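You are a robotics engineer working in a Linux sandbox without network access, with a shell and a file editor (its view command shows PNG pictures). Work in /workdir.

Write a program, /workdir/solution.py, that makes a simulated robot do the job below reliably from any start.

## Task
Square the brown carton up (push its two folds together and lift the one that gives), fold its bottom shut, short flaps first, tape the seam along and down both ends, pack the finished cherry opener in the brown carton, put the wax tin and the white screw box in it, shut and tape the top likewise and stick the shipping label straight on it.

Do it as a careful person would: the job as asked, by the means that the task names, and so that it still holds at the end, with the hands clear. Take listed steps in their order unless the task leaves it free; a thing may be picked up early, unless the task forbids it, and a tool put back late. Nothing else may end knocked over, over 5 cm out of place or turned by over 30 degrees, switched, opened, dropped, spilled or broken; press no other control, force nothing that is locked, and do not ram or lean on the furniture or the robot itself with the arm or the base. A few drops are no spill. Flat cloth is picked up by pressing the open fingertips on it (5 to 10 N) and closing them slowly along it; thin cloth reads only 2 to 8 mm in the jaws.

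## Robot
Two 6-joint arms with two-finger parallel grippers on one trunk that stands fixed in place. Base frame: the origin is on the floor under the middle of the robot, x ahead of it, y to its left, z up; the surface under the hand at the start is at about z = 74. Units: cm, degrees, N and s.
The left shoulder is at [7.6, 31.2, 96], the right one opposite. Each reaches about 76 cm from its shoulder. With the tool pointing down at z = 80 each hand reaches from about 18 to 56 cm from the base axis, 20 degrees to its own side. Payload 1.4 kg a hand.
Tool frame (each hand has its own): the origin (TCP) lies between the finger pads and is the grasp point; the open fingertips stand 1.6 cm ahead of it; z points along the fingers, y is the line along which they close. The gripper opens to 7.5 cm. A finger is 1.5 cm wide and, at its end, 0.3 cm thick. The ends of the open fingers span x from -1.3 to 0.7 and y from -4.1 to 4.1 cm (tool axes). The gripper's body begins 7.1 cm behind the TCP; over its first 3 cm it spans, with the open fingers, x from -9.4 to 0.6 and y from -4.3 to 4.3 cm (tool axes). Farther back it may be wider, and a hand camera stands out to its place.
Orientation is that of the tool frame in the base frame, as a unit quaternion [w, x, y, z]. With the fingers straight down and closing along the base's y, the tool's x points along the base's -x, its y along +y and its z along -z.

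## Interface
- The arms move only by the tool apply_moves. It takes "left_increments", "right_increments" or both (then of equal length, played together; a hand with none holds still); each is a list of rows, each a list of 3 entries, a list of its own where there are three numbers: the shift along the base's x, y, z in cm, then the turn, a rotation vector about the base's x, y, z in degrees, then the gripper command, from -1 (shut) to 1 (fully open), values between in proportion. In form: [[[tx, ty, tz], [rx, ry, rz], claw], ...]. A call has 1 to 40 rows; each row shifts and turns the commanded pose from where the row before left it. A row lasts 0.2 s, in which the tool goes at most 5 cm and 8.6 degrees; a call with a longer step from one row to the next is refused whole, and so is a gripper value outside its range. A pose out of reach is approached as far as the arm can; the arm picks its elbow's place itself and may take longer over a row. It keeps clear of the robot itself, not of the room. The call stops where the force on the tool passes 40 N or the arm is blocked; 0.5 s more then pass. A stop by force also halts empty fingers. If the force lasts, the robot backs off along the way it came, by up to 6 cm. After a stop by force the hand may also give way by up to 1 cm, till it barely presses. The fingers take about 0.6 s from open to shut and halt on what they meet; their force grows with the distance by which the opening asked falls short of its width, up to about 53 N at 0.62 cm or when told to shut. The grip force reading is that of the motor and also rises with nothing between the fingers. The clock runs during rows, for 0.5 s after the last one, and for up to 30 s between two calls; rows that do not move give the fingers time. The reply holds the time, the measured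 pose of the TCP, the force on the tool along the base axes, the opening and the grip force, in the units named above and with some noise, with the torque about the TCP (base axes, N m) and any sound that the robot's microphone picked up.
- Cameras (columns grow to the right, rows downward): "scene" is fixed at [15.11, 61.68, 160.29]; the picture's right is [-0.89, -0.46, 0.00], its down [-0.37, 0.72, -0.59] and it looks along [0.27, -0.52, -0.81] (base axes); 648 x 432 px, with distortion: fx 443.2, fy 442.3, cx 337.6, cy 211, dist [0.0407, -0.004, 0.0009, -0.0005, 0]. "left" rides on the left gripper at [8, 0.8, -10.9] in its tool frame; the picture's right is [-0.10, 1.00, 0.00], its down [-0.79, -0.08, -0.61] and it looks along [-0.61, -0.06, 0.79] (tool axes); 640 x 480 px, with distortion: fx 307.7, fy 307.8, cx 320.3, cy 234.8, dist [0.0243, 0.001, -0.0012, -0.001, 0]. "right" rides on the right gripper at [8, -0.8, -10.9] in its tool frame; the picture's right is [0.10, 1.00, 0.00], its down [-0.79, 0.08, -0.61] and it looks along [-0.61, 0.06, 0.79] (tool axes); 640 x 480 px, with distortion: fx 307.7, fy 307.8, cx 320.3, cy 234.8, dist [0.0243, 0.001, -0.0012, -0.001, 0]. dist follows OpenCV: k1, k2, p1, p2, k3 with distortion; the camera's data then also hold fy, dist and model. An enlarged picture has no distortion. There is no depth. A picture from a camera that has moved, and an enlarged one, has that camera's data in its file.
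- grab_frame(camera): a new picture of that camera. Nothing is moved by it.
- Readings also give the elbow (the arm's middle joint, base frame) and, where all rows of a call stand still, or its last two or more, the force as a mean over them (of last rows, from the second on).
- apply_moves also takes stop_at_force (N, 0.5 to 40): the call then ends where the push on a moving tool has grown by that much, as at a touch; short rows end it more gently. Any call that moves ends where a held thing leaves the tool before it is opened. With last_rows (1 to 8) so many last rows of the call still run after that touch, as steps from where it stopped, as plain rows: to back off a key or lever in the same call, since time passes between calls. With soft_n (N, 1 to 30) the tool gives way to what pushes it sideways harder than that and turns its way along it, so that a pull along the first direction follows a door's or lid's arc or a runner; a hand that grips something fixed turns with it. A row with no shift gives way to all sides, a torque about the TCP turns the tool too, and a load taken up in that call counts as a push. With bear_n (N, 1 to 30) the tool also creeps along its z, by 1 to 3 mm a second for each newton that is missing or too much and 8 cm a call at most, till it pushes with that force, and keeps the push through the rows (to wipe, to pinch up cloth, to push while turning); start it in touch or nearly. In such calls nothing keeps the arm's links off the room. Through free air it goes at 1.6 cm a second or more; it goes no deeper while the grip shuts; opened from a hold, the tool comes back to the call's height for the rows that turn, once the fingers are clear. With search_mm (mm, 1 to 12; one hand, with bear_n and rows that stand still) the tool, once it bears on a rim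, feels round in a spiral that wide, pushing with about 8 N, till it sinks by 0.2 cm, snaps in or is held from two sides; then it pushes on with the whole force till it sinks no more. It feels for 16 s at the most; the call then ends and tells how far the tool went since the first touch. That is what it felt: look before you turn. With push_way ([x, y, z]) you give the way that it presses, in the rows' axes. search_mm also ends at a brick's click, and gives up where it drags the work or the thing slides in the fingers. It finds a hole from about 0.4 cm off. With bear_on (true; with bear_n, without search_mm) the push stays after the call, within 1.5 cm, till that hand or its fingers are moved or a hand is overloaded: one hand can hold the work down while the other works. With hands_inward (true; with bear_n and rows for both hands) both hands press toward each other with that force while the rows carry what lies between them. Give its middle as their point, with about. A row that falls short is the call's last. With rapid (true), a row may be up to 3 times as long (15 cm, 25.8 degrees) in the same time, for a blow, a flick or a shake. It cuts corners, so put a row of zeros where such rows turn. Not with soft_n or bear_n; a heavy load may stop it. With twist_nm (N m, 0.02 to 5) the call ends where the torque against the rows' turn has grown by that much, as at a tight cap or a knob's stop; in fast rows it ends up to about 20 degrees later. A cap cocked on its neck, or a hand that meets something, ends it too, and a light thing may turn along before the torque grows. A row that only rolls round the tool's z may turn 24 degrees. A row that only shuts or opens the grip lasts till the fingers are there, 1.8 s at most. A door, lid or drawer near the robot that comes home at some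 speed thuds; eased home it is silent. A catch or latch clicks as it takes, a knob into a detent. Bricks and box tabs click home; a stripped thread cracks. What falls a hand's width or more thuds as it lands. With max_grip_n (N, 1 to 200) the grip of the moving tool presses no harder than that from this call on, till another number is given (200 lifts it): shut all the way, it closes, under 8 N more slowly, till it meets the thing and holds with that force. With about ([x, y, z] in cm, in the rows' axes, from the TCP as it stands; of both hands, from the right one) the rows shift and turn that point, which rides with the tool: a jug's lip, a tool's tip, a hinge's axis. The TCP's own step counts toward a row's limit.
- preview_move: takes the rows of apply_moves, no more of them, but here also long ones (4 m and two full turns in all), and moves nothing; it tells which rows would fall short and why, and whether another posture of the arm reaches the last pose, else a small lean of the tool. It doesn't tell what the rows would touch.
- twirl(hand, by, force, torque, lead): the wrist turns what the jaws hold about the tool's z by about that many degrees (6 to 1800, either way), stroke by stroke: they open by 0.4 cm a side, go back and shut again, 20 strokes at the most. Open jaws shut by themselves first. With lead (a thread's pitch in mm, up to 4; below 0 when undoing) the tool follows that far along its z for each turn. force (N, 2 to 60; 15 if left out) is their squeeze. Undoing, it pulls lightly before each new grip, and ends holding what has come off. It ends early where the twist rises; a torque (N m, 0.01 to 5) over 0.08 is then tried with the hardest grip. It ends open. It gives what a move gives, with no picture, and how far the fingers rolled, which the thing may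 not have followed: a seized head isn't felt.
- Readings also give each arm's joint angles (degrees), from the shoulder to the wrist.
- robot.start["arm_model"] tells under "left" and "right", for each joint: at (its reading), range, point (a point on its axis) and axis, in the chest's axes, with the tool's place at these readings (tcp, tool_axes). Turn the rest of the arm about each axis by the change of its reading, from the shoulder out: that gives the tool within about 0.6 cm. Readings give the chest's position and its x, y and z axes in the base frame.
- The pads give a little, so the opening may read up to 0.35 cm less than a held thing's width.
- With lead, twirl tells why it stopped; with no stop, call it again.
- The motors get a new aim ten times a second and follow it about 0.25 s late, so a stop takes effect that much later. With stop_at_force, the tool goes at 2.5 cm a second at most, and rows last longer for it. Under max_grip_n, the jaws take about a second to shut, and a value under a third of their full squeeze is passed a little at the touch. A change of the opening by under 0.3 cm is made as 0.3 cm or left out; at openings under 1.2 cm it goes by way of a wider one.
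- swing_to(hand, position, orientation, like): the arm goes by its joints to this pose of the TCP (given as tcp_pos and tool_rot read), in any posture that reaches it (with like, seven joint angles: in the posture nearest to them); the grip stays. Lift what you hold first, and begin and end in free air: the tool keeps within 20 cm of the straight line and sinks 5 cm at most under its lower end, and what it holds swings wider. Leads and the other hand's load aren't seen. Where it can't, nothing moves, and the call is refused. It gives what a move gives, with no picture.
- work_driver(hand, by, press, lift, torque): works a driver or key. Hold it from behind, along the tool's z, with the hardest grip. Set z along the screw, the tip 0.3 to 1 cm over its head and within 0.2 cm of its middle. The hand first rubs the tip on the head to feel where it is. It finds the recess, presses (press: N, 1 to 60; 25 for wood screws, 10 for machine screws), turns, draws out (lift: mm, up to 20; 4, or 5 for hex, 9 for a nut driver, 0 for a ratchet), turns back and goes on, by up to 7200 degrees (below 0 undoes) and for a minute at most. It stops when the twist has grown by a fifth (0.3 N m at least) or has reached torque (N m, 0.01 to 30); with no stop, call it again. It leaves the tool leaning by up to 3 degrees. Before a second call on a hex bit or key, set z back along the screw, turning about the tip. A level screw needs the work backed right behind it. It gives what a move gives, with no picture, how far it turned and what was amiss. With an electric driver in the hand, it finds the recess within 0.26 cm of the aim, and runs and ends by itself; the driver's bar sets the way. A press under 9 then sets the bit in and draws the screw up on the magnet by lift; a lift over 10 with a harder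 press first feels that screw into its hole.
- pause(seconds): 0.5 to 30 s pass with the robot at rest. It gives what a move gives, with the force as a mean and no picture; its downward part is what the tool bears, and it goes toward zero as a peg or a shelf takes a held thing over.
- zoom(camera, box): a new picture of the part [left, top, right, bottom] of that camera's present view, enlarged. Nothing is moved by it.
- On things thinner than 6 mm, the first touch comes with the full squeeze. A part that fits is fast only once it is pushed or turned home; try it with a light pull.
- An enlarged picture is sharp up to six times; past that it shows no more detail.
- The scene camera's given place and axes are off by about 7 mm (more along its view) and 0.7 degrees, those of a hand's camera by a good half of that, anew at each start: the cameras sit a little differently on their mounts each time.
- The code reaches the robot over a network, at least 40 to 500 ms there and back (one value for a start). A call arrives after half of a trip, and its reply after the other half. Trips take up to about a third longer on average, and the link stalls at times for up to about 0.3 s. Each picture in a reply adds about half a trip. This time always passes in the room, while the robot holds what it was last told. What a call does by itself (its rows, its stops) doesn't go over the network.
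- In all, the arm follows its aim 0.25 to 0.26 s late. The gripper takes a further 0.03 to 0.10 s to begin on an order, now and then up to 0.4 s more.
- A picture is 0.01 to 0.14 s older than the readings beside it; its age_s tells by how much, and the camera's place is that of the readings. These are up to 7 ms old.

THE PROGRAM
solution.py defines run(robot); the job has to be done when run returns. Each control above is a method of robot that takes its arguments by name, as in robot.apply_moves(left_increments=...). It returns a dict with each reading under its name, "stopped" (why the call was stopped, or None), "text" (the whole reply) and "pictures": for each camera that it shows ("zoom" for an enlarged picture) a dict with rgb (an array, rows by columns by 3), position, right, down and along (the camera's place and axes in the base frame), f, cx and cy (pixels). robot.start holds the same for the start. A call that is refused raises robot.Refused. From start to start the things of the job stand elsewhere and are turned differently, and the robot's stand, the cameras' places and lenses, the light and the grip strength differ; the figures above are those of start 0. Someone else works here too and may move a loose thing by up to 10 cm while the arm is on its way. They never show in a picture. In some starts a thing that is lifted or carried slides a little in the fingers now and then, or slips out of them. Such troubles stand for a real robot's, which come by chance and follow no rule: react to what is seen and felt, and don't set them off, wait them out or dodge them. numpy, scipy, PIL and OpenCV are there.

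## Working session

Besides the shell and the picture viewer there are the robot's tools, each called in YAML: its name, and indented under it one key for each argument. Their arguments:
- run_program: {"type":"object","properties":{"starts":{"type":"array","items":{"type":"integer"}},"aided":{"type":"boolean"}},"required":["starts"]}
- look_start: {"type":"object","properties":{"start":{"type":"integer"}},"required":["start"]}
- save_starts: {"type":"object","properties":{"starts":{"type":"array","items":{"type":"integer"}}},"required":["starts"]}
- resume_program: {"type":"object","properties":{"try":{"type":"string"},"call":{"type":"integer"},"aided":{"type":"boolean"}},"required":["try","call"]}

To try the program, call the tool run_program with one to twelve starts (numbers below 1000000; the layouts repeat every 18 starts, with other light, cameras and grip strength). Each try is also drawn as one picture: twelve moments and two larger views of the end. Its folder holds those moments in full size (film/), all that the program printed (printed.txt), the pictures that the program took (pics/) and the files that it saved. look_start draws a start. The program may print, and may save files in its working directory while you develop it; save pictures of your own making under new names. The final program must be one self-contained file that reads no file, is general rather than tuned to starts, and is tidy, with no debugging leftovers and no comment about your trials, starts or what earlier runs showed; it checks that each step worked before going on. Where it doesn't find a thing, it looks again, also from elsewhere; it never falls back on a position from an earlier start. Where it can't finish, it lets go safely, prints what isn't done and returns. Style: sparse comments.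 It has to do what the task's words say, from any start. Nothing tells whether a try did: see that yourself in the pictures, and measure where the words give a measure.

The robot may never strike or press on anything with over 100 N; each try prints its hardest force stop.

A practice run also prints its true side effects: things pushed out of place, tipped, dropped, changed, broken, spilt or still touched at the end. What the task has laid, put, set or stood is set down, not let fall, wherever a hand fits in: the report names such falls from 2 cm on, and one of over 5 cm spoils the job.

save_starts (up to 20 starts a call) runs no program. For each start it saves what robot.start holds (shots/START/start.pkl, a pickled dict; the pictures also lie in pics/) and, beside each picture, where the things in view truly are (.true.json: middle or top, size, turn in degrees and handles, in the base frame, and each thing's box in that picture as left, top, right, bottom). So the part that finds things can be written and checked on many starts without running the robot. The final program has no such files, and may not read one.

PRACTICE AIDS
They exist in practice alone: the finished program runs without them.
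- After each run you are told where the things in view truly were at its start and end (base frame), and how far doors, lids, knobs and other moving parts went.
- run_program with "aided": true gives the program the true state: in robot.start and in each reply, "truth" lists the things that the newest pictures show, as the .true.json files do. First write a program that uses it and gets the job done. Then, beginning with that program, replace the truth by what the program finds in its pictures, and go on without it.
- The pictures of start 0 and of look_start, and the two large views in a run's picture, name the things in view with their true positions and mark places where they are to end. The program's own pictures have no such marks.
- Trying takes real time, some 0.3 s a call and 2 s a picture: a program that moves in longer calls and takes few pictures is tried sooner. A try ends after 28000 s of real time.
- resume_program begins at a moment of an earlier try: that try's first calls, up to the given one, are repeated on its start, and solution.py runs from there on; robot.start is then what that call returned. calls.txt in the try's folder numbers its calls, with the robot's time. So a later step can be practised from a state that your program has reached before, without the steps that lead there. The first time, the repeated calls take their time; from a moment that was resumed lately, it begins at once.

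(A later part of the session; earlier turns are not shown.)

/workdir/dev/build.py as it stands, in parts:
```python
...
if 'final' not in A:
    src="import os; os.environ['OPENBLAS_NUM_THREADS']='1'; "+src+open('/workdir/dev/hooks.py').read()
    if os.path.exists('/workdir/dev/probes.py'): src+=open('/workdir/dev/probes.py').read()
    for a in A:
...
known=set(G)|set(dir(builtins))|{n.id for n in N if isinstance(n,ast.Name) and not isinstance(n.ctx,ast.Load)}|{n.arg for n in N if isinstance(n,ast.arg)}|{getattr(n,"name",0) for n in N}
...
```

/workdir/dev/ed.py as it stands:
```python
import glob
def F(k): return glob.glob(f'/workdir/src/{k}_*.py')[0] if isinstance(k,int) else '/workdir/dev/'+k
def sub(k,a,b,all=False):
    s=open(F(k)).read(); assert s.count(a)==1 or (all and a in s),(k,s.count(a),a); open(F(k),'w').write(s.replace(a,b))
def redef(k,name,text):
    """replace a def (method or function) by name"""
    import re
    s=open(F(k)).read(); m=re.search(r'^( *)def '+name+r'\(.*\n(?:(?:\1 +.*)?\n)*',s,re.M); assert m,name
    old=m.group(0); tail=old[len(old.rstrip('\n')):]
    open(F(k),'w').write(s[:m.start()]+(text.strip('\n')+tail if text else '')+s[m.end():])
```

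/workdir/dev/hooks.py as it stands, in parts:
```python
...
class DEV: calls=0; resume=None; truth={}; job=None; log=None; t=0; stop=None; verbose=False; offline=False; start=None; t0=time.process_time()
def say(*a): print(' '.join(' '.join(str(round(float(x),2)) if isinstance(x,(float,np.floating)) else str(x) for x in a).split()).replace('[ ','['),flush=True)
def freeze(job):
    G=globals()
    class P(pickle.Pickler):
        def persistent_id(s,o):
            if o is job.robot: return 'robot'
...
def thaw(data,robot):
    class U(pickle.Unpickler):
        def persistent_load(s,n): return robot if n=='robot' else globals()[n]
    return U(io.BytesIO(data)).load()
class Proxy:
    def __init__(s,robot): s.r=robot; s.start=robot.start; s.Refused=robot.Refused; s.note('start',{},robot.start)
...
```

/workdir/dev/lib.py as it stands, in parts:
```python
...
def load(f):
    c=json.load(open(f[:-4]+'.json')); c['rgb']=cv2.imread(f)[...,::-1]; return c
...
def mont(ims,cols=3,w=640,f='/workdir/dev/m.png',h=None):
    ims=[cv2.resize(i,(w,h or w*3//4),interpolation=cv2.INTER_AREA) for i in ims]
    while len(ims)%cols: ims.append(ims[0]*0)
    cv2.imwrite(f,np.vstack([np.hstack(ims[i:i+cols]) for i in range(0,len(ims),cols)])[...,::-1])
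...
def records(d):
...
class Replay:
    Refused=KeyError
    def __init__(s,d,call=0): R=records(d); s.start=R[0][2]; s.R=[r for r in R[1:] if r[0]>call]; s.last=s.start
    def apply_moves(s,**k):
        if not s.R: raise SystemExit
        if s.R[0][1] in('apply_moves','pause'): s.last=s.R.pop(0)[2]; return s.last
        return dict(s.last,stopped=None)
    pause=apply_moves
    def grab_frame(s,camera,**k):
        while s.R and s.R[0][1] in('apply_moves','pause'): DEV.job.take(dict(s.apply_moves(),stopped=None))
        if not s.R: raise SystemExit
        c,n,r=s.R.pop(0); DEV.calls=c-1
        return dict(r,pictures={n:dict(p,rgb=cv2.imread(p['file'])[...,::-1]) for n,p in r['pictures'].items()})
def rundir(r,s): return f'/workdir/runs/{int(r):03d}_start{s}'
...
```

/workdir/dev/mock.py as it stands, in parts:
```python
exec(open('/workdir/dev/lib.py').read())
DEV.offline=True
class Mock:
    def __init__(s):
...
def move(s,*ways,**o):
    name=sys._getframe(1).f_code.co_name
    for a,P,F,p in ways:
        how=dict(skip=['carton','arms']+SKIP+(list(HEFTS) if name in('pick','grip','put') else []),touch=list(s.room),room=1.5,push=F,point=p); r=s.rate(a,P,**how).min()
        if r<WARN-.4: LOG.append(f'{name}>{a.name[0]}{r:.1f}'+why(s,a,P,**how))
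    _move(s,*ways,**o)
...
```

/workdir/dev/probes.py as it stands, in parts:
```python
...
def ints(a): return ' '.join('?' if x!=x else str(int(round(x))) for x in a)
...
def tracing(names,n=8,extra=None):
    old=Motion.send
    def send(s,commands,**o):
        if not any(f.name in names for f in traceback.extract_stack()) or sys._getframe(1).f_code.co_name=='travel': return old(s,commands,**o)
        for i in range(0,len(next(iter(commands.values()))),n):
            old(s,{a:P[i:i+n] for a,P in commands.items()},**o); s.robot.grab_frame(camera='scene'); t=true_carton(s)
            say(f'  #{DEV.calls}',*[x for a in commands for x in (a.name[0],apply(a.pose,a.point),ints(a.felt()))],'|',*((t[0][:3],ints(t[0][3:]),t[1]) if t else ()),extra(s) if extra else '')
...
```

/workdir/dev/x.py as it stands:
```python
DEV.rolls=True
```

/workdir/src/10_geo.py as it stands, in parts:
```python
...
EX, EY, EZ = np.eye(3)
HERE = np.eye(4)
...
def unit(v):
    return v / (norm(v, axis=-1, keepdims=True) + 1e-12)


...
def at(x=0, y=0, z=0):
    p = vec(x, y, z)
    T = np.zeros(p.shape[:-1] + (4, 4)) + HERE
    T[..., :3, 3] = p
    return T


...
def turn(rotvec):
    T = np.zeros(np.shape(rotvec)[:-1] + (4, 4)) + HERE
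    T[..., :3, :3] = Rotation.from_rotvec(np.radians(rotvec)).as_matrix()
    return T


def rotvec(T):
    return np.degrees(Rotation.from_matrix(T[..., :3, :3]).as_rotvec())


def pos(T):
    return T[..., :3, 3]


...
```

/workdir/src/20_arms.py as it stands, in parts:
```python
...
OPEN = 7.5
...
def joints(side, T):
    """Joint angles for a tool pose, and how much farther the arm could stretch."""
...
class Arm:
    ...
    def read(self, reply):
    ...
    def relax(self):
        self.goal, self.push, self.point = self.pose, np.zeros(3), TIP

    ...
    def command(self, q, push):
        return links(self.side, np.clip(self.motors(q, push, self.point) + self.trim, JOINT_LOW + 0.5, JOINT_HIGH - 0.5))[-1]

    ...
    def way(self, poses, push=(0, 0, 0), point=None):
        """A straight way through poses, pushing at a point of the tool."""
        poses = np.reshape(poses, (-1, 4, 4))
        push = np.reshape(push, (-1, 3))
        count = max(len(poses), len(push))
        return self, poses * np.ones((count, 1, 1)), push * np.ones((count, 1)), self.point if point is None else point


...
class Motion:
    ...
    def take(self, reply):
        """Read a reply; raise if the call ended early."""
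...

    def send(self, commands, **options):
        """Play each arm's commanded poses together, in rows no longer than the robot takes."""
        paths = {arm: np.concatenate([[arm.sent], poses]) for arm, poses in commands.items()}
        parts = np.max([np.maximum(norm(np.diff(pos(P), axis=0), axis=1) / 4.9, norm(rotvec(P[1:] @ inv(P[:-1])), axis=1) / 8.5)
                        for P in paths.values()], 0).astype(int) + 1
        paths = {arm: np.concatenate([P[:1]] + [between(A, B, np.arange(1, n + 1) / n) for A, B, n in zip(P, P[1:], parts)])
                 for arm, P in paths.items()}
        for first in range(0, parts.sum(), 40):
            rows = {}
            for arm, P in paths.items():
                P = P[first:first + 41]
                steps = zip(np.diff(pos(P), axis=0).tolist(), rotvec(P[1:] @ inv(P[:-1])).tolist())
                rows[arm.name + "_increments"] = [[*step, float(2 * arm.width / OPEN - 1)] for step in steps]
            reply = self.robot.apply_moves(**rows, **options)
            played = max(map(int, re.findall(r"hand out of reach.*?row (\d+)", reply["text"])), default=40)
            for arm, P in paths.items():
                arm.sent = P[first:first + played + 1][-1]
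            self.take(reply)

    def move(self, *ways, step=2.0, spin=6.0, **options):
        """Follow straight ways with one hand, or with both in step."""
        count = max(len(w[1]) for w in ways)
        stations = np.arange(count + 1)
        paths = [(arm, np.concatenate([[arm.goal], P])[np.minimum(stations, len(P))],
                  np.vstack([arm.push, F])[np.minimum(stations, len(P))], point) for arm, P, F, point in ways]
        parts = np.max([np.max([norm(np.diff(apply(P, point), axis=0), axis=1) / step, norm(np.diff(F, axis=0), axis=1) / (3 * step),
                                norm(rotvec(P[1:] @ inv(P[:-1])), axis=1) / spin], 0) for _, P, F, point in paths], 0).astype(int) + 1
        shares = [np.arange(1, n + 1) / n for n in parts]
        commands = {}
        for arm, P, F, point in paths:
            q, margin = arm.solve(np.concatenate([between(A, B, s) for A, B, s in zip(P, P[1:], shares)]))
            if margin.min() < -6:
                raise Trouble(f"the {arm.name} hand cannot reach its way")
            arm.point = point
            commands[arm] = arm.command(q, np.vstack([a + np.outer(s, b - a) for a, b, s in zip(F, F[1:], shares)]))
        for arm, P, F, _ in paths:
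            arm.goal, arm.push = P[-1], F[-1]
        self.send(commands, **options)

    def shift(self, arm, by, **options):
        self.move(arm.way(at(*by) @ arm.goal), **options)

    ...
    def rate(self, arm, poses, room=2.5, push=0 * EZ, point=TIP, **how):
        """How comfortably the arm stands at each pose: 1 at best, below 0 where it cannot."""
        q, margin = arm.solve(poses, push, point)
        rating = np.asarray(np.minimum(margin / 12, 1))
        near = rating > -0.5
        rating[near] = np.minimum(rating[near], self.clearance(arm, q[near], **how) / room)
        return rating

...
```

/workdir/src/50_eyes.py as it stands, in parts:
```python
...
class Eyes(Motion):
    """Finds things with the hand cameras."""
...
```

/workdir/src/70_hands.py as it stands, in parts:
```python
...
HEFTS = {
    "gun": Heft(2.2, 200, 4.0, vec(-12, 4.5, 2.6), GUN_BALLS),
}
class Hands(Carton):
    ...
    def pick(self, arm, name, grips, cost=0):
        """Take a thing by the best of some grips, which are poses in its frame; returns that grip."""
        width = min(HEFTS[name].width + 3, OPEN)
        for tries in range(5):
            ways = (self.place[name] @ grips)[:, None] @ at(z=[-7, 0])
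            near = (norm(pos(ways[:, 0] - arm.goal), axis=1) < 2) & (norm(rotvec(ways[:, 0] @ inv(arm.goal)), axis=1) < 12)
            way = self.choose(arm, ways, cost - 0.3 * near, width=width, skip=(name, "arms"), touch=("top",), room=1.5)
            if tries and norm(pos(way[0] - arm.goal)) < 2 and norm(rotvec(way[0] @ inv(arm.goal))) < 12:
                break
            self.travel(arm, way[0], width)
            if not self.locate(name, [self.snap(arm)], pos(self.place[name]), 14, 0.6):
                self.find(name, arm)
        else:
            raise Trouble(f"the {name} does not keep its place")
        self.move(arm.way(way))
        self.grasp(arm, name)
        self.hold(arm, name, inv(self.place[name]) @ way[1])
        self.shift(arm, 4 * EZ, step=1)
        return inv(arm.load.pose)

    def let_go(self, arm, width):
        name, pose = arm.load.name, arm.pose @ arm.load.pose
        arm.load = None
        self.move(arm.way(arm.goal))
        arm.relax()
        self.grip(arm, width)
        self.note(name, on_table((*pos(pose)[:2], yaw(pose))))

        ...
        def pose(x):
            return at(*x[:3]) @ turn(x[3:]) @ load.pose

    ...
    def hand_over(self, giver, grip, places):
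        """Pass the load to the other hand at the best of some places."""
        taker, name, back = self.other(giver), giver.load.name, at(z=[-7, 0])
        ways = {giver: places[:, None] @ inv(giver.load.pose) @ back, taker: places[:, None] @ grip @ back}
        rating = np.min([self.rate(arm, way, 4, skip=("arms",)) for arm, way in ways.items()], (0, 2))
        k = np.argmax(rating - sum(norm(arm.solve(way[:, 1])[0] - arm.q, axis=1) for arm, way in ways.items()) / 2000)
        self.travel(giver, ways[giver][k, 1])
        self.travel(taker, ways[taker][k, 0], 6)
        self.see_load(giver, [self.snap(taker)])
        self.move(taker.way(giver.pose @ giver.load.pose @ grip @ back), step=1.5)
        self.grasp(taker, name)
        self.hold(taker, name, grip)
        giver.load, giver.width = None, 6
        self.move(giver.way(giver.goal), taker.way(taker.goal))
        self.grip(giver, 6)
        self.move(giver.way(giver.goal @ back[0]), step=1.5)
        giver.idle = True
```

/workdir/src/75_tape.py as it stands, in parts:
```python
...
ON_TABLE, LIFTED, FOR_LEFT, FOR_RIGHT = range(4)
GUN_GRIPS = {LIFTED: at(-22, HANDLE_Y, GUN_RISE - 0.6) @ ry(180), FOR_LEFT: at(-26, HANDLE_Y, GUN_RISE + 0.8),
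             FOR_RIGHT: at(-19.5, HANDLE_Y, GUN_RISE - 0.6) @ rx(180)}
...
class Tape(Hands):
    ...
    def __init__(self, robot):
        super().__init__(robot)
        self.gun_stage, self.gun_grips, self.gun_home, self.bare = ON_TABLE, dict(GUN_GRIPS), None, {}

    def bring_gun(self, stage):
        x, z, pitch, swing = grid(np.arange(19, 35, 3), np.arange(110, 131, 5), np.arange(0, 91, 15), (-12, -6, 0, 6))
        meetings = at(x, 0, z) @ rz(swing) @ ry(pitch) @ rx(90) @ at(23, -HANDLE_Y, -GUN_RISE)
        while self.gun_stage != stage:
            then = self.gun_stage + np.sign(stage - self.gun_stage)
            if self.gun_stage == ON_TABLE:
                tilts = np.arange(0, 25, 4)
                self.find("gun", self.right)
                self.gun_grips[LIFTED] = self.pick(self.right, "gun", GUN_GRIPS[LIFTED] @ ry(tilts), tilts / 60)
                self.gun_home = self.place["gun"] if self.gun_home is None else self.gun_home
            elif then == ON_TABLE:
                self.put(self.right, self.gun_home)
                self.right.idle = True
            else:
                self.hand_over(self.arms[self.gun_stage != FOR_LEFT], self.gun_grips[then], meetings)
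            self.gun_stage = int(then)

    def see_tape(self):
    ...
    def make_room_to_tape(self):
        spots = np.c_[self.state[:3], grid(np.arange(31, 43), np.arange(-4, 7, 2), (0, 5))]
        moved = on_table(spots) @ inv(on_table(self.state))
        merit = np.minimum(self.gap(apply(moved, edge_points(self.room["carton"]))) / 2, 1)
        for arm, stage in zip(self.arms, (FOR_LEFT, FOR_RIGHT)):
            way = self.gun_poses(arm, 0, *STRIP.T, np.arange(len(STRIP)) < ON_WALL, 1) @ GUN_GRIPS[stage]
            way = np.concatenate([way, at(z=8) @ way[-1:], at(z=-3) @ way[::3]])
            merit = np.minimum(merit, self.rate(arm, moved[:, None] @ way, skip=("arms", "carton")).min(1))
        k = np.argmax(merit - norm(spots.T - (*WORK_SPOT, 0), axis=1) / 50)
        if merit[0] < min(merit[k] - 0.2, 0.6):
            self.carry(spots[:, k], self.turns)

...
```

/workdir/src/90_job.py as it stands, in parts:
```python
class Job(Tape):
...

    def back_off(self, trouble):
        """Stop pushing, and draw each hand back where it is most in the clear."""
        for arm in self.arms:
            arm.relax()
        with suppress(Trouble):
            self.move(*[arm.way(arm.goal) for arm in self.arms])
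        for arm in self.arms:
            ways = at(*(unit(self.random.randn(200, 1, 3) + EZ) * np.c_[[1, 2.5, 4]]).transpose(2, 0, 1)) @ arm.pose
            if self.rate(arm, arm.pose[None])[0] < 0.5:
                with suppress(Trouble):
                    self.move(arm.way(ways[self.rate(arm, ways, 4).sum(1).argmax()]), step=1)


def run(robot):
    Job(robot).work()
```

resume_program:
  try: "063_start14"
  call: 166
  aided: true

```text
start 14: the program ran to its end; ended at 307 s after 0 calls; force stops 0; side effects: none; picture: runs/064_start14/film.png
truly, at the start (base frame, cm): brown carton middle [35.8, 0.5, 74.2], turned -96.0 degrees; finished cherry opener middle [40.0, 30.8, 76.0], turned 174.0 degrees; brown carton inside top [30.3, 1.1, 82.6], turned -96.0 degrees; wax tin middle [60.0, 28.8, 75.1], turned -141.0 degrees; white screw box middle [63.5, 18.6, 75.0], turned 111.0 degrees; shipping label middle [63.3, -39.1, 81.5], turned -77.0 degrees; brown carton back wall middle [34.0, -15.9, 75.1], turned to 178.0 degrees (shut 90.0, open 0.0); brown carton back bottom flap middle [23.8, -14.8, 75.1], turned to 0.0 degrees (shut 90.0, open 0.0); brown carton front bottom flap middle [25.6, 1.6, 74.2], turned to 0.0 degrees (shut 90.0, open 0.0); brown carton back top flap middle [44.1, -17.0, 75.1], turned to 0.0 degrees (shut 90.0, open 0.0); brown carton left wall middle [36.5, 7.2, 74.9], turned to 2.0 degrees (shut 90.0, open 0.0); brown carton front top flap middle [46.0, -0.6, 74.2], turned to 0.0 degrees (shut 90.0, open 0.0); brown carton left bottom flap middle [26.7, 8.3, 74.9], turned to 0.0 degrees (shut 90.0, open 0.0); brown carton left top flap middle [46.3, 6.1, 74.9], turned to 0.0 degrees (shut 90.0,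 open 0.0); wax rag middle [53.5, 59.3, 90.1], its own corners [[42.7, 69.8, 90.1], [42.8, 49.1, 90.1], [63.7, 49.1, 90.1], [63.6, 69.9, 90.1]], 100% lying open; blue tape gun middle [40.4, -42.6, 76.9], turned 10.0 degrees
truly, at the end (base frame, cm): brown carton middle [28.5, -0.7, 88.4], turned -94.0 degrees; finished cherry opener middle [40.0, 30.8, 76.0], turned 174.0 degrees; brown carton inside top [36.9, -1.3, 93.9], turned -94.0 degrees; wax tin middle [60.0, 28.8, 75.1], turned -141.0 degrees; white screw box middle [63.5, 18.6, 75.0], turned 111.0 degrees; shipping label middle [63.3, -39.1, 81.5], turned -77.0 degrees; brown carton front bottom flap middle [31.9, -1.0, 97.0], turned to 53.4 degrees (shut 90.0, open 0.0); brown carton right bottom flap middle [36.2, -12.4, 93.6], turned to 96.7 degrees (shut 90.0, open 0.0); brown carton back bottom flap middle [42.0, -1.9, 97.0], turned to 53.3 degrees (shut 90.0, open 0.0); brown carton right wall middle [35.9, -16.6, 88.4], turned to 89.4 degrees (shut 90.0, open 0.0); brown carton left bottom flap middle [37.7, 9.6, 93.6], turned to 96.9 degrees (shut 90.0, open 0.0); brown carton left wall middle [38.1, 13.7, 88.4], turned to 89.4 degrees (shut 90.0, open 0.0); brown carton back wall middle [45.4, -2.1, 88.4], turned to 90.6 degrees (shut 90.0, open 0.0); brown carton front top flap middle [28.6, -0.7, 78.1], turned to 1.3 degrees (shut 90.0, open 0.0); brown carton right top flap middle [35.8, -16.6, 78.5], turned to -0.0 degrees (shut 90.0, open 0.0); brown carton back top flap middle [45.3, -2.1, 78.1], turned to 0.4 degrees (shut 90.0, open 0.0)
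truly, parts that move: brown carton back wall turns from 90 (shut) to 0 (open) degrees: 178 at the start, 90.6 to 178 on the way, 90.6 at the end; brown carton back bottom flap turns from 90 (shut) to 0 (open) degrees: 0 at the start, 0 to 90.6 on the way, 53.3 at the end; brown carton front bottom flap turns from 90 (shut) to 0 (open) degrees: 0 at the start, 0 to 90.6 on the way, 53.4 at the end; brown carton back top flap turns from 90 (shut) to 0 (open) degrees: 0 at the start, -0.1 to 9.1 on the way, 0.4 at the end; brown carton left wall turns from 90 (shut) to 0 (open) degrees: 2 at the start, 2 to 89.4 on the way, 89.4 at the end; brown carton front top flap turns from 90 (shut) to 0 (open) degrees: 0 at the start, -1 to 2.6 on the way, 1.3 at the end; brown carton left bottom flap turns from 90 (shut) to 0 (open) degrees: 0 at the start, 0 to 97.4 on the way, 96.9 at the end; brown carton left top flap turns from 90 (shut) to 0 (open) degrees: 0 at the start, 0 to 0 on the way, 0 at the end
```

```bash
cd /workdir && dev/pr - . 70
```

```text
--- 064_start14
== 5 tape the bottom #166 t306 cpu0
Traceback (most recent call last):
  File "solution.py", line 1546, in run
    if k is not None: job.work(k)
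                      ~~~~~~~~^^^
  File "solution.py", line 1456, in work
    self.attempt(k, steps[k][1])
    ~~~~~~~~~~~~^^^^^^^^^^^^^^^^
  File "solution.py", line 1537, in attempt
    _attempt(self,k,step)
    ~~~~~~~~^^^^^^^^^^^^^
  File "solution.py", line 1464, in attempt
    return step()
  File "solution.py", line 1374, in tape_seam
    if self.gun_stage == ON_TABLE:
       ^^^^^^^^^^^^^^
AttributeError: 'Job' object has no attribute 'gun_stage'
```

```bash
cd /workdir && cat > /tmp/e.py <<'E'
import sys; sys.path.insert(0,'/workdir/dev')
from ed import *
sub('hooks.py',"    return U(io.BytesIO(data)).load()\n","""    job=U(io.BytesIO(data)).load(); keep=Eyes.__init__; Eyes.__init__=lambda s,r: None
    job.__dict__={**Job(robot).__dict__,**job.__dict__}; Eyes.__init__=keep; return job
""")
sub('mock.py',"DEV.offline=True\n","DEV.offline=True; say=lambda *a: None\n")
sub(75,"way = np.concatenate([way, at(z=8) @ way[-1:], at(z=-3) @ way[::3]])","way = np.concatenate([way, at(z=11) @ way[-1:], at(z=-3) @ way[::3]])")
E
python3 /tmp/e.py; python3 dev/build.py x.py from=63:14:5
```

```text
resume 063_start14 call 166
1638 lines
```

resume_program:
  try: "063_start14"
  call: 166
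  aided: true

```text
start 14: the program ran to its end; ended at 380 s after 37 calls; force stops 0; side effects: tape gun is still touched; picture: runs/065_start14/film.png
truly, at the start (base frame, cm): brown carton middle [35.8, 0.5, 74.2], turned -96.0 degrees; finished cherry opener middle [40.0, 30.8, 76.0], turned 174.0 degrees; brown carton inside top [30.3, 1.1, 82.6], turned -96.0 degrees; wax tin middle [60.0, 28.8, 75.1], turned -141.0 degrees; white screw box middle [63.5, 18.6, 75.0], turned 111.0 degrees; shipping label middle [63.3, -39.1, 81.5], turned -77.0 degrees; brown carton back wall middle [34.0, -15.9, 75.1], turned to 178.0 degrees (shut 90.0, open 0.0); brown carton back bottom flap middle [23.8, -14.8, 75.1], turned to 0.0 degrees (shut 90.0, open 0.0); brown carton front bottom flap middle [25.6, 1.6, 74.2], turned to 0.0 degrees (shut 90.0, open 0.0); brown carton back top flap middle [44.1, -17.0, 75.1], turned to 0.0 degrees (shut 90.0, open 0.0); brown carton left wall middle [36.5, 7.2, 74.9], turned to 2.0 degrees (shut 90.0, open 0.0); brown carton front top flap middle [46.0, -0.6, 74.2], turned to 0.0 degrees (shut 90.0, open 0.0); brown carton left bottom flap middle [26.7, 8.3, 74.9], turned to 0.0 degrees (shut 90.0, open 0.0); brown carton left top flap middle [46.3, 6.1, 74.9], turned to 0.0 degrees (shut 90.0, open 0.0); wax rag middle [53.5, 59.3, 90.1], its own corners [[42.7, 69.8, 90.1], [42.8, 49.1, 90.1], [63.7, 49.1, 90.1], [63.6, 69.9, 90.1]], 100% lying open; blue tape gun middle [40.4, -42.6, 76.9], turned 10.0 degrees
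truly, at the end (base frame, cm): brown carton middle [27.5, 1.5, 88.4], turned -91.0 degrees; finished cherry opener middle [40.0, 30.8, 76.0], turned 174.0 degrees; wax tin middle [60.0, 28.8, 75.1], turned -141.0 degrees; white screw box middle [63.5, 18.6, 75.0], turned 111.0 degrees; shipping label middle [63.3, -39.1, 81.5], turned -77.0 degrees; blue tape gun middle [31.4, 1.1, 132.6], turned -10.0 degrees; brown carton front bottom flap middle [30.9, 1.4, 97.0], turned to 53.3 degrees (shut 90.0, open 0.0); brown carton back bottom flap middle [41.0, 0.8, 97.0], turned to 53.3 degrees (shut 90.0, open 0.0); brown carton right bottom flap middle [35.9, -9.9, 93.6], turned to 96.7 degrees (shut 90.0, open 0.0); brown carton left bottom flap middle [36.1, 12.1, 93.6], turned to 96.8 degrees (shut 90.0, open 0.0)
truly, parts that move: brown carton back wall turns from 90 (shut) to 0 (open) degrees: 178 at the start, 90.6 to 178 on the way, 91.5 at the end; brown carton back bottom flap turns from 90 (shut) to 0 (open) degrees: 0 at the start, 0 to 53.3 on the way, 53.3 at the end; brown carton front bottom flap turns from 90 (shut) to 0 (open) degrees: 0 at the start, 0 to 53.4 on the way, 53.3 at the end; brown carton back top flap turns from 90 (shut) to 0 (open) degrees: 0 at the start, 0 to 0.5 on the way, 0.5 at the end; brown carton left wall turns from 90 (shut) to 0 (open) degrees: 2 at the start, 2 to 89.4 on the way, 88.5 at the end; brown carton front top flap turns from 90 (shut) to 0 (open) degrees: 0 at the start, 0 to 1.3 on the way, 0.8 at the end; brown carton left bottom flap turns from 90 (shut) to 0 (open) degrees: 0 at the start, 0 to 96.9 on the way, 96.8 at the end; brown carton left top flap turns from 90 (shut) to 0 (open) degrees: 0 at the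 start, 0 to 0 on the way, 0 at the end
```

```bash
cd /workdir && dev/pr - . 70
```

```text
--- 065_start14
== 5 tape the bottom #166 t306 cpu0
#174 see k1 [37.5 -0.4 -2.2] 90 55 92 54 93 d [0.1 -0.2 0.1] m0.85/3 | e [0.5 0.1 -0.2] 89 53 97 53 97 tilt 90
#174 tape _________ _________
#184 see k1 [36. 2. 1.6] 88 52 92 52 93 d [0. -0. 1.6] m0.92/1 | e [0.1 -0. 0.8] 88 53 97 53 97 tilt 90
#186 locate gun 0.4,0.0,1
#188 locate gun 0.3,0.0,1
#197 load r [-0.4 0.2 -0.1] [0.3 1.6 0.2] m0.99 roller [7.8 -6.5 32.1] e [0.8 0.3 -0.2]
#200 stopped in row 2 (left hand): the arm was blocked; the commanded pose move<hand_over<bring_gun<tape_seam
#200 !! stopped in row 2 (left hand): the arm was blocked; the commanded pose is now the measured one move<hand_over<bring_gun<tape_seam
#201 stopped in row 2 (left hand): the arm was blocked; the commanded pose move<back_off<<lambda><_
Traceback (most recent call last):
  File "solution.py", line 1547, in run
    if k is not None: job.work(k)
                      ~~~~~~~~^^^
  File "solution.py", line 1456, in work
    self.attempt(k, steps[k][1])
    ~~~~~~~~~~~~^^^^^^^^^^^^^^^^
  File "solution.py", line 1538, in attempt
    _attempt(self,k,step)
    ~~~~~~~~^^^^^^^^^^^^^
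  File "solution.py", line 1464, in attempt
    return step()
  File "solution.py", line 1379, in tape_seam
    self.bring_gun(stage)
    ~~~~~~~~~~~~~~^^^^^^^
  File "solution.py", line 1348, in bring_gun
    self.hand_over(self.arms[self.gun_stage != FOR_LEFT], self.gun_grips[then], meetings)
    ~~~~~~~~~~~~~~^^^^^^^^^^^^^^^^^^^^^^^^^^^^^^^^^^^^^^^^^^^^^^^^^^^^^^^^^^^^^^^^^^^^^^^
  File "solution.py", line 1296, in hand_over
    taker, name, back = self.other(giver), giver.load.name, at(z=[-7, 0])
                                           ^^^^^^^^^^^^^^^
AttributeError: 'NoneType' object has no attribute 'name'
```

```bash
cd /workdir && cat > dev/tx.py <<'E'
"""tx.py run start from to: replies"""
exec(open('/workdir/dev/lib.py').read())
np.set_printoptions(precision=1)
r,s,a,b=sys.argv[1:5]
for c,n,rep in records(rundir(r,s)):
    if int(a)<=c<=int(b) and n!='grab_frame':
        print(c,n[:5],f"t{rep['t']:.0f}",*[f"{h[0]} {np.array(rep[h+'_tcp_pos'])} q {ints(rep[h+'_joint angles'])} lag {ints(joints(k,S)[0]-joints(k,at(*rep[h+'_tcp_pos'])@turn(np.degrees(Rotation.from_quat(np.roll(rep[h+'_tool_rot'],-1)).as_rotvec())))[0])} F {ints(rep[h+'_force'])} o{rep[h+'_opening']} g{rep[h+'_grip_force']:.0f} |" for h,k,S in zip(('left','right'),(1,-1),rep.get('sent',[HERE]*2)) if len(sys.argv)<6 or h[0]==sys.argv[5]],rep['stopped'] or '',rep.get('heard',''))
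E
dev/py dev/tx.py 65 14 190 201; tail -4 runs/065_start14/calls.txt | cut -c1-400
```

```text
190 apply t354 l [ 27.3  12.6 105.2] q 21 -7 0 100 70 65 19 lag 0 1 -1 1 -1 1 F 0 0 0 o7.5 g0 | r [ 32.9 -44.9  76.6] q -23 42 0 102 47 94 -30 lag 0 1 -1 0 1 0 F -3 2 1 o5.2 g0 |  
191 apply t355 l [ 27.3  12.6 105.2] q 21 -7 0 100 70 65 19 lag 0 1 -1 1 -1 1 F -1 0 -1 o7.5 g0 | r [ 32.9 -44.9  76.5] q -23 42 0 102 47 93 -30 lag 0 1 -1 0 0 0 F -4 1 1 o5.2 g0 |  
192 apply t356 l [ 27.3  12.6 105.2] q 21 -7 0 100 70 65 19 lag 0 1 -1 1 -1 1 F -1 1 0 o7.5 g0 | r [ 33.1 -45.   76.7] q -23 42 0 102 47 94 -30 lag 0 0 -1 0 0 0 F -4 2 2 o5.2 g0 |  
193 apply t357 l [ 27.3  12.6 105.2] q 21 -7 0 100 70 65 19 lag 0 0 -1 1 -1 1 F 0 0 -1 o7.5 g0 | r [ 33.1 -45.   76.7] q -23 42 0 102 47 93 -30 lag 0 1 -1 0 0 0 F -2 1 2 o2.18 g57 |  
194 apply t359 l [ 27.3  12.6 105.2] q 21 -7 0 100 70 65 19 lag 0 0 -1 1 -1 1 F 0 0 0 o7.5 g0 | r [ 33.2 -45.   80.1] q -23 38 0 100 53 93 -30 lag 0 -1 -2 0 1 0 F 4 -2 -6 o2.18 g57 |  
195 apply t364 l [ 27.3  12.6 105.2] q 21 -7 0 100 70 65 19 lag 0 0 -1 1 -1 1 F -1 0 -1 o7.5 g0 | r [ 24.   -0.2 129. ] q 32 -19 0 102 11 37 92 lag -1 -1 -1 -5 0 -1 F -2 -2 -6 o2.18 g57 |  
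196 apply t370 l [ 18.9   6.1 131.2] q 28 -39 0 110 15 15 -89 lag 0 0 0 1 -1 1 F 0 0 1 o6.0 g0 | r [ 24.   -0.2 129.1] q 32 -19 0 102 11 37 92 lag -1 -1 -1 -6 0 -1 F -1 0 -5 o2.18 g58 |  
198 apply t372 l [ 17.2  -0.6 131.5] q 53 -34 0 109 11 41 -88 lag 0 0 0 -1 0 0 F 0 2 -3 o6.0 g0 | r [ 24.   -0.2 129.1] q 32 -19 0 102 11 37 92 lag -1 -1 -1 -6 0 -1 F 0 -1 -5 o2.18 g57 |  
199 apply t373 l [ 17.2  -0.5 131.7] q 52 -34 0 109 10 41 -88 lag 0 0 0 0 0 0 F 0 1 0 o2.18 g57 | r [ 24.   -0.2 129. ] q 32 -19 0 102 11 37 92 lag -1 -1 -1 -6 0 -1 F -1 -1 -6 o2.18 g57 |  
200 apply t374 l [ 17.5  -0.8 130. ] q 53 -33 0 109 13 41 -85 lag 0 -2 -2 -11 -1 7 F 0 1 1 o2.18 g57 | r [ 24.2  -0.  128.4] q 32 -18 0 102 12 37 92 lag -1 0 0 -2 0 0 F 0 -2 -2 o6.02 g2 | stopped in row 2 (left hand): the arm was blocked; the commanded pose is now the measured one 
201 apply t376 l [ 17.6  -1.1 129.6] q 53 -33 0 109 13 41 -85 lag 0 -2 -2 -8 0 5 F 2 -1 1 o2.18 g57 | r [ 24.4   0.1 127.9] q 32 -18 0 102 13 37 92 lag 0 0 0 -1 0 0 F 1 -1 -2 o6.0 g1 | stopped in row 2 (left hand): the arm was blocked; the commanded pose is now the measured one 
200 374.3 s apply_moves
201 375.9 s apply_moves
202 377.8 s apply_moves
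203 379.6 s apply_moves
```

```bash
cd /workdir && cat > /tmp/t.py <<'E'
exec(open('/workdir/dev/lib.py').read())
for c,n,rep in records(rundir(65,14)):
    if c in(200,): print(rep['text'][:900]); 
E
dev/py /tmp/t.py; dev/py dev/tx.py 65 14 202 203; grep -l "was blocked" runs/*/printed.txt | tr '\n' ' '
```

```text
t: 374.3
left_tcp_pos: [17.48, -0.8, 129.98]
left_tool_rot: [0.706, 0.701, -0.046, -0.094]
left_force: [0.2, 1.4, 0.6]
left_torque: [0.07, 0.43, 0.02]
left_opening: 2.18
left_grip_force: 57.1
left_joint angles: [52.6, -33.4, 0.0, 109.2, 13.0, 41.2, -85.1]
left_elbow: [-1.6, 39.9, 118.1]
right_tcp_pos: [24.23, -0.02, 128.39]
right_tool_rot: [-0.014, 0.081, 0.725, 0.683]
right_force: [-0.2, -1.7, -1.8]
right_torque: [0.11, 0.05, -0.07]
right_opening: 6.02
right_grip_force: 1.7
right_joint angles: [31.7, -18.3, 0.0, 102.0, 12.5, 37.1, 92.5]
right_elbow: [0.6, -33.3, 121.12]
left joints allow a turn about the tool's z of: [30.0, -200.0]
right joints allow a turn about the tool's z of: [20.0, -210.0]
chest position: [0.02, -0.02, 96.0]
chest axes: [[1.0, 0.0, -0.0001], [0.0, 1.0, 0.0001], [0.0001, -0.0001, 1.0]]
stops so far: 1
stopped in row 2 (left hand): the arm was blocked; the commanded 
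202 apply t378 l [ 18.6   2.2 133.1] q 42 -34 0 105 13 30 -86 lag -1 -2 -2 0 1 4 F 0 -2 -7 o2.18 g57 | r [ 24.4   0.1 128.3] q 32 -18 0 102 12 37 93 lag 0 0 0 2 0 0 F 0 1 1 o5.98 g1 |  
203 apply t380 l [ 18.6   2.2 133.1] q 42 -34 0 105 13 30 -86 lag -1 -2 -2 0 1 4 F 0 -1 -5 o2.18 g57 | r [ 23.6  -3.2 130.9] q 26 -21 0 100 16 32 93 lag 0 0 0 2 1 0 F 0 1 -1 o5.98 g0 |  
runs/015_start17/printed.txt runs/026_start9/printed.txt runs/032_start9/printed.txt runs/037_start9/printed.txt runs/053_start9/printed.txt runs/065_start14/printed.txt 
```

```bash
cd /workdir && ls runs/065_start14/film; cat > dev/fm.py <<'E'
"""fm.py run start items...: film frames (f3), or pictures by call number (197)"""
exec(open('/workdir/dev/lib.py').read())
d=rundir(*sys.argv[1:3]); F=sorted(glob.glob(d+'/film/*')); P={c:p['file'] for c,n,r in records(d)[1:] for p in r['pictures'].values()}
fs=[F[int(a[1:])] if a[0]=='f' else P[min(P,key=lambda c:abs(c-int(a)))] for a in sys.argv[3:]]
mont([cv2.imread(f)[...,::-1] for f in fs],min(len(fs),2 if len(fs)==4 else 3),int(os.environ.get('W',480 if len(fs)<3 else 400)))
E
dev/py dev/fm.py 65 14 f-1 197
```

```text
00_306s.png
01_306s.png
02_327s.png
03_327s.png
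04_327s.png
05_345s.png
06_345s.png
07_364s.png
08_364s.png
09_364s.png
10_380s.png
11_380s.png
```

View /workdir/dev/m.png

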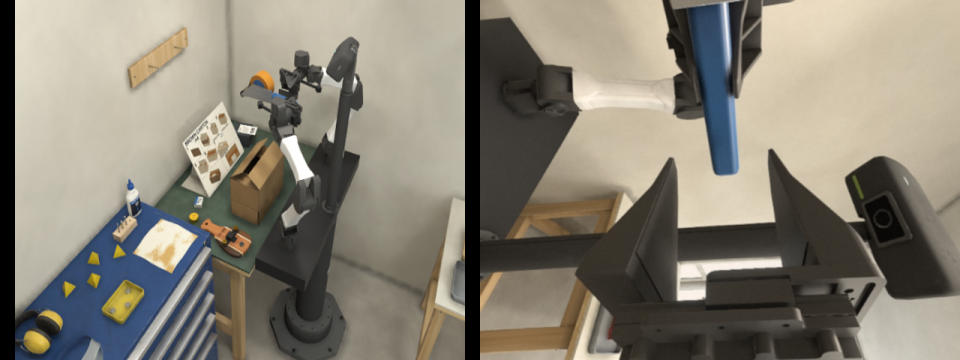

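```bash
cd /workdir && for r in 015_start17 026_start9 032_start9 037_start9 053_start9; do echo "-- $r"; grep -B1 -m2 "was blocked" runs/$r/printed.txt | cut -c1-260; done; cat runs/*/printed.txt | grep -oE "(stopped|refused|Refused|out of reach)[^|]{0,150}" | sed -E 's/[0-9.-]+/N/g' | cut -c1-130 | sort | uniq -c | sort -rn | head -20
```

```text
-- 015_start17
(array([-46.1,  37.5, 118.9,  24.1,  25. ,  88.8]), np.float64(29.20590528160878))
#8 t17 R[36.8 -43. 88.3] e[0. 0. 0.] r0.0 F[-1. 1. -0.] o4.88 stopped in row 23 (right hand): the arm was blocked (forearm on something outside); the commanded pose is now the measured one {'the right forearm leant on something, up to 30 N': '', 'stops so far'
--
      {'centre': [38.1, -41.1, 76.9], 'yaw': 40.0, 'tilt': 0, 'foot_top_z': [74.0, 79.8], 'handles': [[32.1, -48.4, 76.9]]} []
#10 t19 R[41.7 -42.4 87.1] e[0. 0. 0.] r0.0 F[0. 1. 0.] o4.88 stopped in row 5 (right hand): the arm was blocked (forearm on something outside); the commanded pose is now the measured one {'the right forearm leant on something, up to 34 N': '', 'stops so far':
-- 026_start9
    -> 105 l C[29.6, 0.2, 88.4] y-94.0 t90 lw=88 lb=93 rb=97 fb=8 bb=35 rt=0 ft=2 bt=-1 
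#106 t194 L[29.5 1.1 101.9] e[0. 0. 0.] r0.0 F[-1. -0. 0.] o0.0 R[45.8 -4. 100.3] e[0. 0. 0.] r0.0 F[1. 0. 2.] o0.0 stopped in row 9 (right hand): the arm was blocked; the commanded pose is now the measured one {'stopped in row 9 (right hand)': 'the arm was bl
    -> C[29.9, 0.2, 88.4] y-95.0 t90 lw=90 lb=93 rb=97 fb=1 bb=26 rt=0 ft=1 bt=-0 
#108 t201 L[33.4 1.4 101. ] e[0. 0. 0.] r0.0 F[-3. 0. 2.] o0.0 R[46.1 -4.8 99. ] e[0. 0. 0.] r0.0 F[2. -0. 1.] o0.0 stopped in row 23 (right hand): the arm was blocked; the commanded pose is now the measured one {'stopped in row 23 (right hand)': 'the arm was 
-- 032_start9
      [[38.4, -23.6, 101.0], 131.0, 86, [85.1, 117.0], [[39.1, -22.6, 110.5]]] []
#126 t237 L[37.8 16.1 92.2] e[0. 0. 0.] r0.0 F[0. 1. -0.] o7.5 R[38.4 -22.7 104.5] e[0. 0. 0.] r0.0 F[-0. -1. -3.] o2.17 stopped in row 5 (right hand): the arm was blocked; the commanded pose is now the measured one {'stopped in row 5 (right hand)': 'the arm w
--
      felt [0. 0. 0.] 
#127 t243 L[38.5 16.6 91.9] e[0. 0. 0.] r0.0 F[0. 1. 1.] o7.5 R[40.2 -22.5 108.3] e[0. 0. 0.] r0.0 F[-0. 0. -3.] o2.18 stopped in row 21 (right hand): the arm was blocked; the commanded pose is now the measured one {'stopped in row 21 (right hand)': 'the arm w
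-- 037_start9
      [[34.8, -26.4, 103.1], -172.0, 88, [87.6, 118.6], [[35.6, -24.6, 112.4]]] []
#185 t410 R[35.5 -24.4 106. ] e[0. 0. 0.] r0.0 F[0. -2. -3.] o2.18 stopped in row 3 (right hand): the arm was blocked (forearm on something outside); the commanded pose is now the measured one {'the right forearm leant on something, up to 36 N': '', 'hardest p
-- 053_start9
45 28 0.5 touch 0.06 2.67 h 0.32 0.75 : 2.0 2.0 2.0 2.0
#164 stopped in row 4 (right hand): the arm was blocked (forearm on somethi move<exp<run<<module>
--
    raise (Slipped if "left the tool" in why else Trouble)(why)
<run_path>.Trouble: stopped in row 4 (right hand): the arm was blocked (forearm on something outside); the commanded pose is now the measured one
     18 out of reach, approached as far as the arm can': 'row N (row N: joint N, N at its end (N is at the shoulder); short by N cm and N 
      9 out of reach, approached as far as the arm can': 'row N (row N: joint N at its end (N is at the shoulder); short by N cm and N deg
      5 stopped in row N (right hand): the arm was blocked (forearm on something outside); the commanded pose is now the measured one {'th
      5 stopped in row N (right hand)': 'the arm was blocked (forearm on something outside); the commanded pose is now the measured one'}
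      5 stopped in row N (left hand): the force on the tool passed its limit at N N (the readings are from after the stop); the commanded 
      4 stopped in row N (right hand): the arm was blocked; the commanded pose is now the measured one {'stopped in row N (right hand)': '
      4 out of reach, approached as far as the arm can': 'row N (row N: the arm would meet the other arm; short by N cm and N degrees)'}
      3 stopped in row N (left hand)': 'the force on the tool passed its limit at N N (the readings are from after the stop); the commande
      2 stopped', 'left hand would fall short', 'right hand would fall short', 'truth', 'pictures'] N
      2 out of reach move<pinch<take_folds<bend_walls<square_up
      2 Refused', '__class__', '__delattr__', '__dict__', '__dir__', '__doc__', '__eq__', '__firstlineno__', '__format__', '__ge__', '__ge
      1 stopped': None, 'text': 'right hand would fall short: row N (row N: joint N at its end (N is at the shoulder); short by N cm and N
      1 stopped', 'text', 'taken', 'truth', 'pictures']) taken N
      1 stopped', 'text', 't', 'left_tcp_pos', 'left_tool_rot', 'left_force', 'left_torque', 'left_opening', 'left_grip_force', 'left_join
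      1 stopped', 'text', 't', 'left_tcp_pos', 'left_tool_rot', 'left_force', 'left_mean force', 'left_torque', 'left_opening', 'left_grip
      1 stopped', 'right hand would fall short', 'truth', 'pictures'] N
      1 stopped', 'left hand would fall short', 'truth', 'pictures'] N
      1 stopped', 'every row is in reach', 'truth', 'pictures'] N
      1 stopped in row N (right hand): the held thing left the tool; the commanded pose is now the measured one {'heard': 'thud', 'stopped
      1 stopped in row N (right hand): the held thing left the tool; the commanded pose is now the measured one travel<look<see_carton<cre
```

```bash
cd /workdir && cat > /tmp/e.py <<'E'
import sys; sys.path.insert(0,'/workdir/dev')
from ed import *
sub(20,'def send(self, commands, **options):','def send(self, commands, lead=4.9, **options):')
sub(20,'''        parts = np.max([np.maximum(norm(np.diff(pos(P), axis=0), axis=1) / 4.9, norm(rotvec(P[1:] @ inv(P[:-1])), axis=1) / 8.5)
                        for P in paths.values()], 0).astype(int) + 1
''','''        parts = np.max([np.maximum(norm(np.diff(pos(P), axis=0), axis=1) / 4.9, norm(rotvec(P[1:] @ inv(P[:-1])), axis=1) / 8.5)
                        for P in paths.values()], 0)
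        parts = np.r_[parts[0] * max(4.9 / lead, 1), parts[1:]].astype(int) + 1
''')
sub(20,'self.send(commands, **options)','self.send(commands, 1.5 * step, **options)')
sub(20,'''    def send(self''','''    def anchor(self, arm):
        """Set the commanded pose anew, since a stop leaves it only roughly known."""
        aim = arm.command(arm.q, 0 * EZ)
        with suppress(self.robot.Refused):
            reply = self.robot.swing_to(hand=arm.name, position=pos(aim).tolist(),
                                        orientation=np.roll(Rotation.from_matrix(aim[:3, :3]).as_quat(), 1).tolist())
            arm.sent = aim
            self.take(reply)

    def send(self''')
sub('probes.py',"def send(s,commands,**o):","def send(s,commands,*lead,**o):")
sub('probes.py',"return old(s,commands,**o)","return old(s,commands,*lead,**o)")
sub('probes.py',"commands.items()},**o)","commands.items()},*lead,**o)")
sub(70,'''        giver.load, giver.width = None, 6
        self.move(giver.way(giver.goal), taker.way(taker.goal))
''','''        giver.load = None
        self.move(giver.way(giver.goal), taker.way(taker.goal), step=0.5)
''')
sub(70,'''        self.shift(arm, 4 * EZ, step=1)''','''        self.shift(arm, 4 * EZ, step=0.7)''')
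sub(70,'''        self.move(arm.way(arm.goal))
        arm.relax()''','''        self.move(arm.way(arm.goal), step=0.5)
        arm.relax()''')
sub(75,'''        self.gun_stage, self.gun_grips, self.gun_home, self.bare = ON_TABLE, dict(GUN_GRIPS), None, {}
''','''        self.gun_grips, self.gun_home, self.bare = dict(GUN_GRIPS), None, {}

    @property
    def gun_stage(self):
        if self.right.load:
            return FOR_RIGHT if self.right.load.pose[0, 0] > 0 else LIFTED
        return FOR_LEFT if self.left.load else ON_TABLE
''')
sub(75,'''            self.gun_stage = int(then)
''','')
sub(75,"np.arange(110, 131, 5)","np.arange(108, 123, 3)")
redef(90,'back_off','''
    def back_off(self, trouble):
        """Stop pushing, free the empty hands, and draw each back where it is most in the clear."""
        for arm in self.arms:
            arm.relax()
            if arm.load and arm.opening < HEFTS[arm.load.name].width - 0.8:
                arm.load = None
            if not arm.load and arm.opening > arm.width + 0.2:
                arm.width = min(arm.opening + 3, OPEN)
        with suppress(Trouble):
            self.move(*[arm.way(arm.goal) for arm in self.arms], step=0.5)
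        for arm in self.arms:
            ways = at(*(unit(self.random.randn(200, 1, 3) + EZ) * np.c_[[1, 2.5, 4]]).transpose(2, 0, 1)) @ arm.pose
            with suppress(Trouble):
                if self.rate(arm, arm.pose[None])[0] < 0.5:
                    self.move(arm.way(ways[self.rate(arm, ways, 4).sum(1).argmax()]), step=1)
                self.anchor(arm)
''')
sub('lib.py',"in('apply_moves','pause')","in('apply_moves','pause','swing_to')",all=True)
sub('lib.py',"    pause=apply_moves","    pause=swing_to=apply_moves")
E
python3 /tmp/e.py; cat > dev/x.py <<'E'
DEV.rolls=True
def st(j,k):
    for a in j.arms: b=a.lag; j.anchor(a); say(b,a.lag,DEV.t); j.shift(a,EZ); say(a.lag)
    return k
DEV.start=st
E
python3 dev/build.py x.py from=63:14:5
```

```text
resume 063_start14 call 166
1662 lines
```

resume_program:
  try: "063_start14"
  call: 166
  aided: true

```text
start 14: the program ran to its end; ended at 428 s after 73 calls; force stops 0; side effects: tape gun is still touched; picture: runs/066_start14/film.png
truly, at the start (base frame, cm): brown carton middle [35.8, 0.5, 74.2], turned -96.0 degrees; finished cherry opener middle [40.0, 30.8, 76.0], turned 174.0 degrees; brown carton inside top [30.3, 1.1, 82.6], turned -96.0 degrees; wax tin middle [60.0, 28.8, 75.1], turned -141.0 degrees; white screw box middle [63.5, 18.6, 75.0], turned 111.0 degrees; shipping label middle [63.3, -39.1, 81.5], turned -77.0 degrees; brown carton back wall middle [34.0, -15.9, 75.1], turned to 178.0 degrees (shut 90.0, open 0.0); brown carton back bottom flap middle [23.8, -14.8, 75.1], turned to 0.0 degrees (shut 90.0, open 0.0); brown carton front bottom flap middle [25.6, 1.6, 74.2], turned to 0.0 degrees (shut 90.0, open 0.0); brown carton back top flap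 middle [44.1, -17.0, 75.1], turned to 0.0 degrees (shut 90.0, open 0.0); brown carton left wall middle [36.5, 7.2, 74.9], turned to 2.0 degrees (shut 90.0, open 0.0); brown carton front top flap middle [46.0, -0.6, 74.2], turned to 0.0 degrees (shut 90.0, open 0.0); brown carton left bottom flap middle [26.7, 8.3, 74.9], turned to 0.0 degrees (shut 90.0, open 0.0); brown carton left top flap middle [46.3, 6.1, 74.9], turned to 0.0 degrees (shut 90.0, open 0.0); wax rag middle [53.5, 59.3, 90.1], its own corners [[42.7, 69.8, 90.1], [42.8, 49.1, 90.1], [63.7, 49.1, 90.1], [63.6, 69.9, 90.1]], 100% lying open; blue tape gun middle [40.4, -42.6, 76.9], turned 10.0 degrees
truly, at the end (base frame, cm): brown carton middle [27.7, 1.3, 88.4], turned -91.0 degrees; finished cherry opener middle [40.0, 30.8, 76.0], turned 174.0 degrees; wax tin middle [60.0, 28.8, 75.1], turned -141.0 degrees; white screw box middle [63.5, 18.6, 75.0], turned 111.0 degrees; blue tape gun middle [34.9, 24.0, 113.3], turned 96.0 degrees; brown carton front bottom flap middle [31.1, 1.2, 97.0], turned to 53.3 degrees (shut 90.0, open 0.0); brown carton back bottom flap middle [41.2, 0.6, 97.0], turned to 53.3 degrees (shut 90.0, open 0.0); brown carton left bottom flap middle [36.2, 11.9, 93.6], turned to 96.8 degrees (shut 90.0, open 0.0); brown carton right bottom flap middle [36.1, -10.1, 93.6], turned to 96.7 degrees (shut 90.0, open 0.0); brown carton left wall middle [36.4, 16.1, 88.4], turned to 88.3 degrees (shut 90.0, open 0.0); brown carton back wall middle [44.6, 0.6, 88.4], turned to 91.7 degrees (shut 90.0, open 0.0); brown carton front top flap middle [27.8, 1.3, 78.1], turned to 0.9 degrees (shut 90.0, open 0.0); brown carton left top flap middle [36.4, 16.1, 78.5], turned to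 0.0 degrees (shut 90.0, open 0.0)
truly, parts that move: brown carton back wall turns from 90 (shut) to 0 (open) degrees: 178 at the start, 90.6 to 178 on the way, 91.7 at the end; brown carton back bottom flap turns from 90 (shut) to 0 (open) degrees: 0 at the start, 0 to 53.3 on the way, 53.3 at the end; brown carton front bottom flap turns from 90 (shut) to 0 (open) degrees: 0 at the start, 0 to 53.4 on the way, 53.3 at the end; brown carton back top flap turns from 90 (shut) to 0 (open) degrees: 0 at the start, 0 to 0.4 on the way, 0.4 at the end; brown carton left wall turns from 90 (shut) to 0 (open) degrees: 2 at the start, 2 to 89.4 on the way, 88.3 at the end; brown carton front top flap turns from 90 (shut) to 0 (open) degrees: 0 at the start, 0 to 1.3 on the way, 0.9 at the end; brown carton left bottom flap turns from 90 (shut) to 0 (open) degrees: 0 at the start, 0 to 96.9 on the way, 96.8 at the end; brown carton left top flap turns from 90 (shut) to 0 (open) degrees: 0 at the start, 0 to 0 on the way, 0 at the end
```

```bash
cd /workdir && dev/pr - . 70
```

```text
--- 066_start14
[0.2 -0. -0.4 0.5 0.3 0.1] [0. -0.1 0.1 -0.1 0. 0.2] 307.3
[0.4 -0.2 -0. 0. -0.2 0.3]
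[-0.3 0.2 0.1 0.4 0.3 -0.3] [0.1 -0.1 0. -0.1 -0. 0.1] 309.0
[-0. 0.2 -0.4 0.2 0. -0.3]
== 5 tape the bottom #170 t310 cpu0
#178 see k1 [37.5 -0.4 -2.2] 90 54 92 53 93 d [0.1 -0.2 0. ] m0.88/3 | e [0.5 0.1 -0.2] 89 53 97 53 97 tilt 90
#178 tape _________ _________
#188 see k1 [36.3 1.7 1.3] 89 51 92 52 93 d [0.3 -0.3 1.3] m0.88/1 | e [0.2 -0.1 0.4] 88 53 97 53 97 tilt 90
#190 locate gun 0.4,-0.1,1
#192 locate gun 0.3,-0.1,1
#201 load r [-0.2 0.2 0.1] [0.4 0.5 -0.1] m0.99 roller [8.1 -5.8 22.3] e [0.3 -0.9 -0.2]
#204 stopped in row 12 (left hand): the arm was blocked; the commanded pose move<hand_over<bring_gun<tape_seam
#204 !! stopped in row 12 (left hand): the arm was blocked; the commanded pose is now the measured one move<hand_over<bring_gun<tape_seam
#205 stopped in row 12 (left hand): the arm was blocked; the commanded pose move<back_off<<lambda><_
#212 see k1 [36.3 1.9 1.4] 88 54 92 70 93 d [-0.1 0.3 0.1] m0.82/1 | e [0.1 0.2 0.6] 88 53 97 53 97 tilt 90
#216 strip left
#216 !! the gun was not seen in the hand see_load<lay_strip<tape_seam
#222 see k1 [36.3 2. 1.5] 88 53 92 75 93 d [0.1 0. 0.1] m0.81/1 | e [0.2 0.2 0.6] 88 53 97 53 97 tilt 90
#226 strip left
#226 !! the gun was not seen in the hand see_load<lay_strip<tape_seam
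#232 see k1 [36.4 2. 1.6] 88 52 92 82 93 d [0.1 0.1 0.1] m0.85/1 | e [0.3 0.3 0.7] 88 53 97 53 97 tilt 90
#236 strip left
#236 !! the gun was not seen in the hand see_load<lay_strip<tape_seam
Stopped: the gun was not seen in the hand. Not done: tape the bottom.
```

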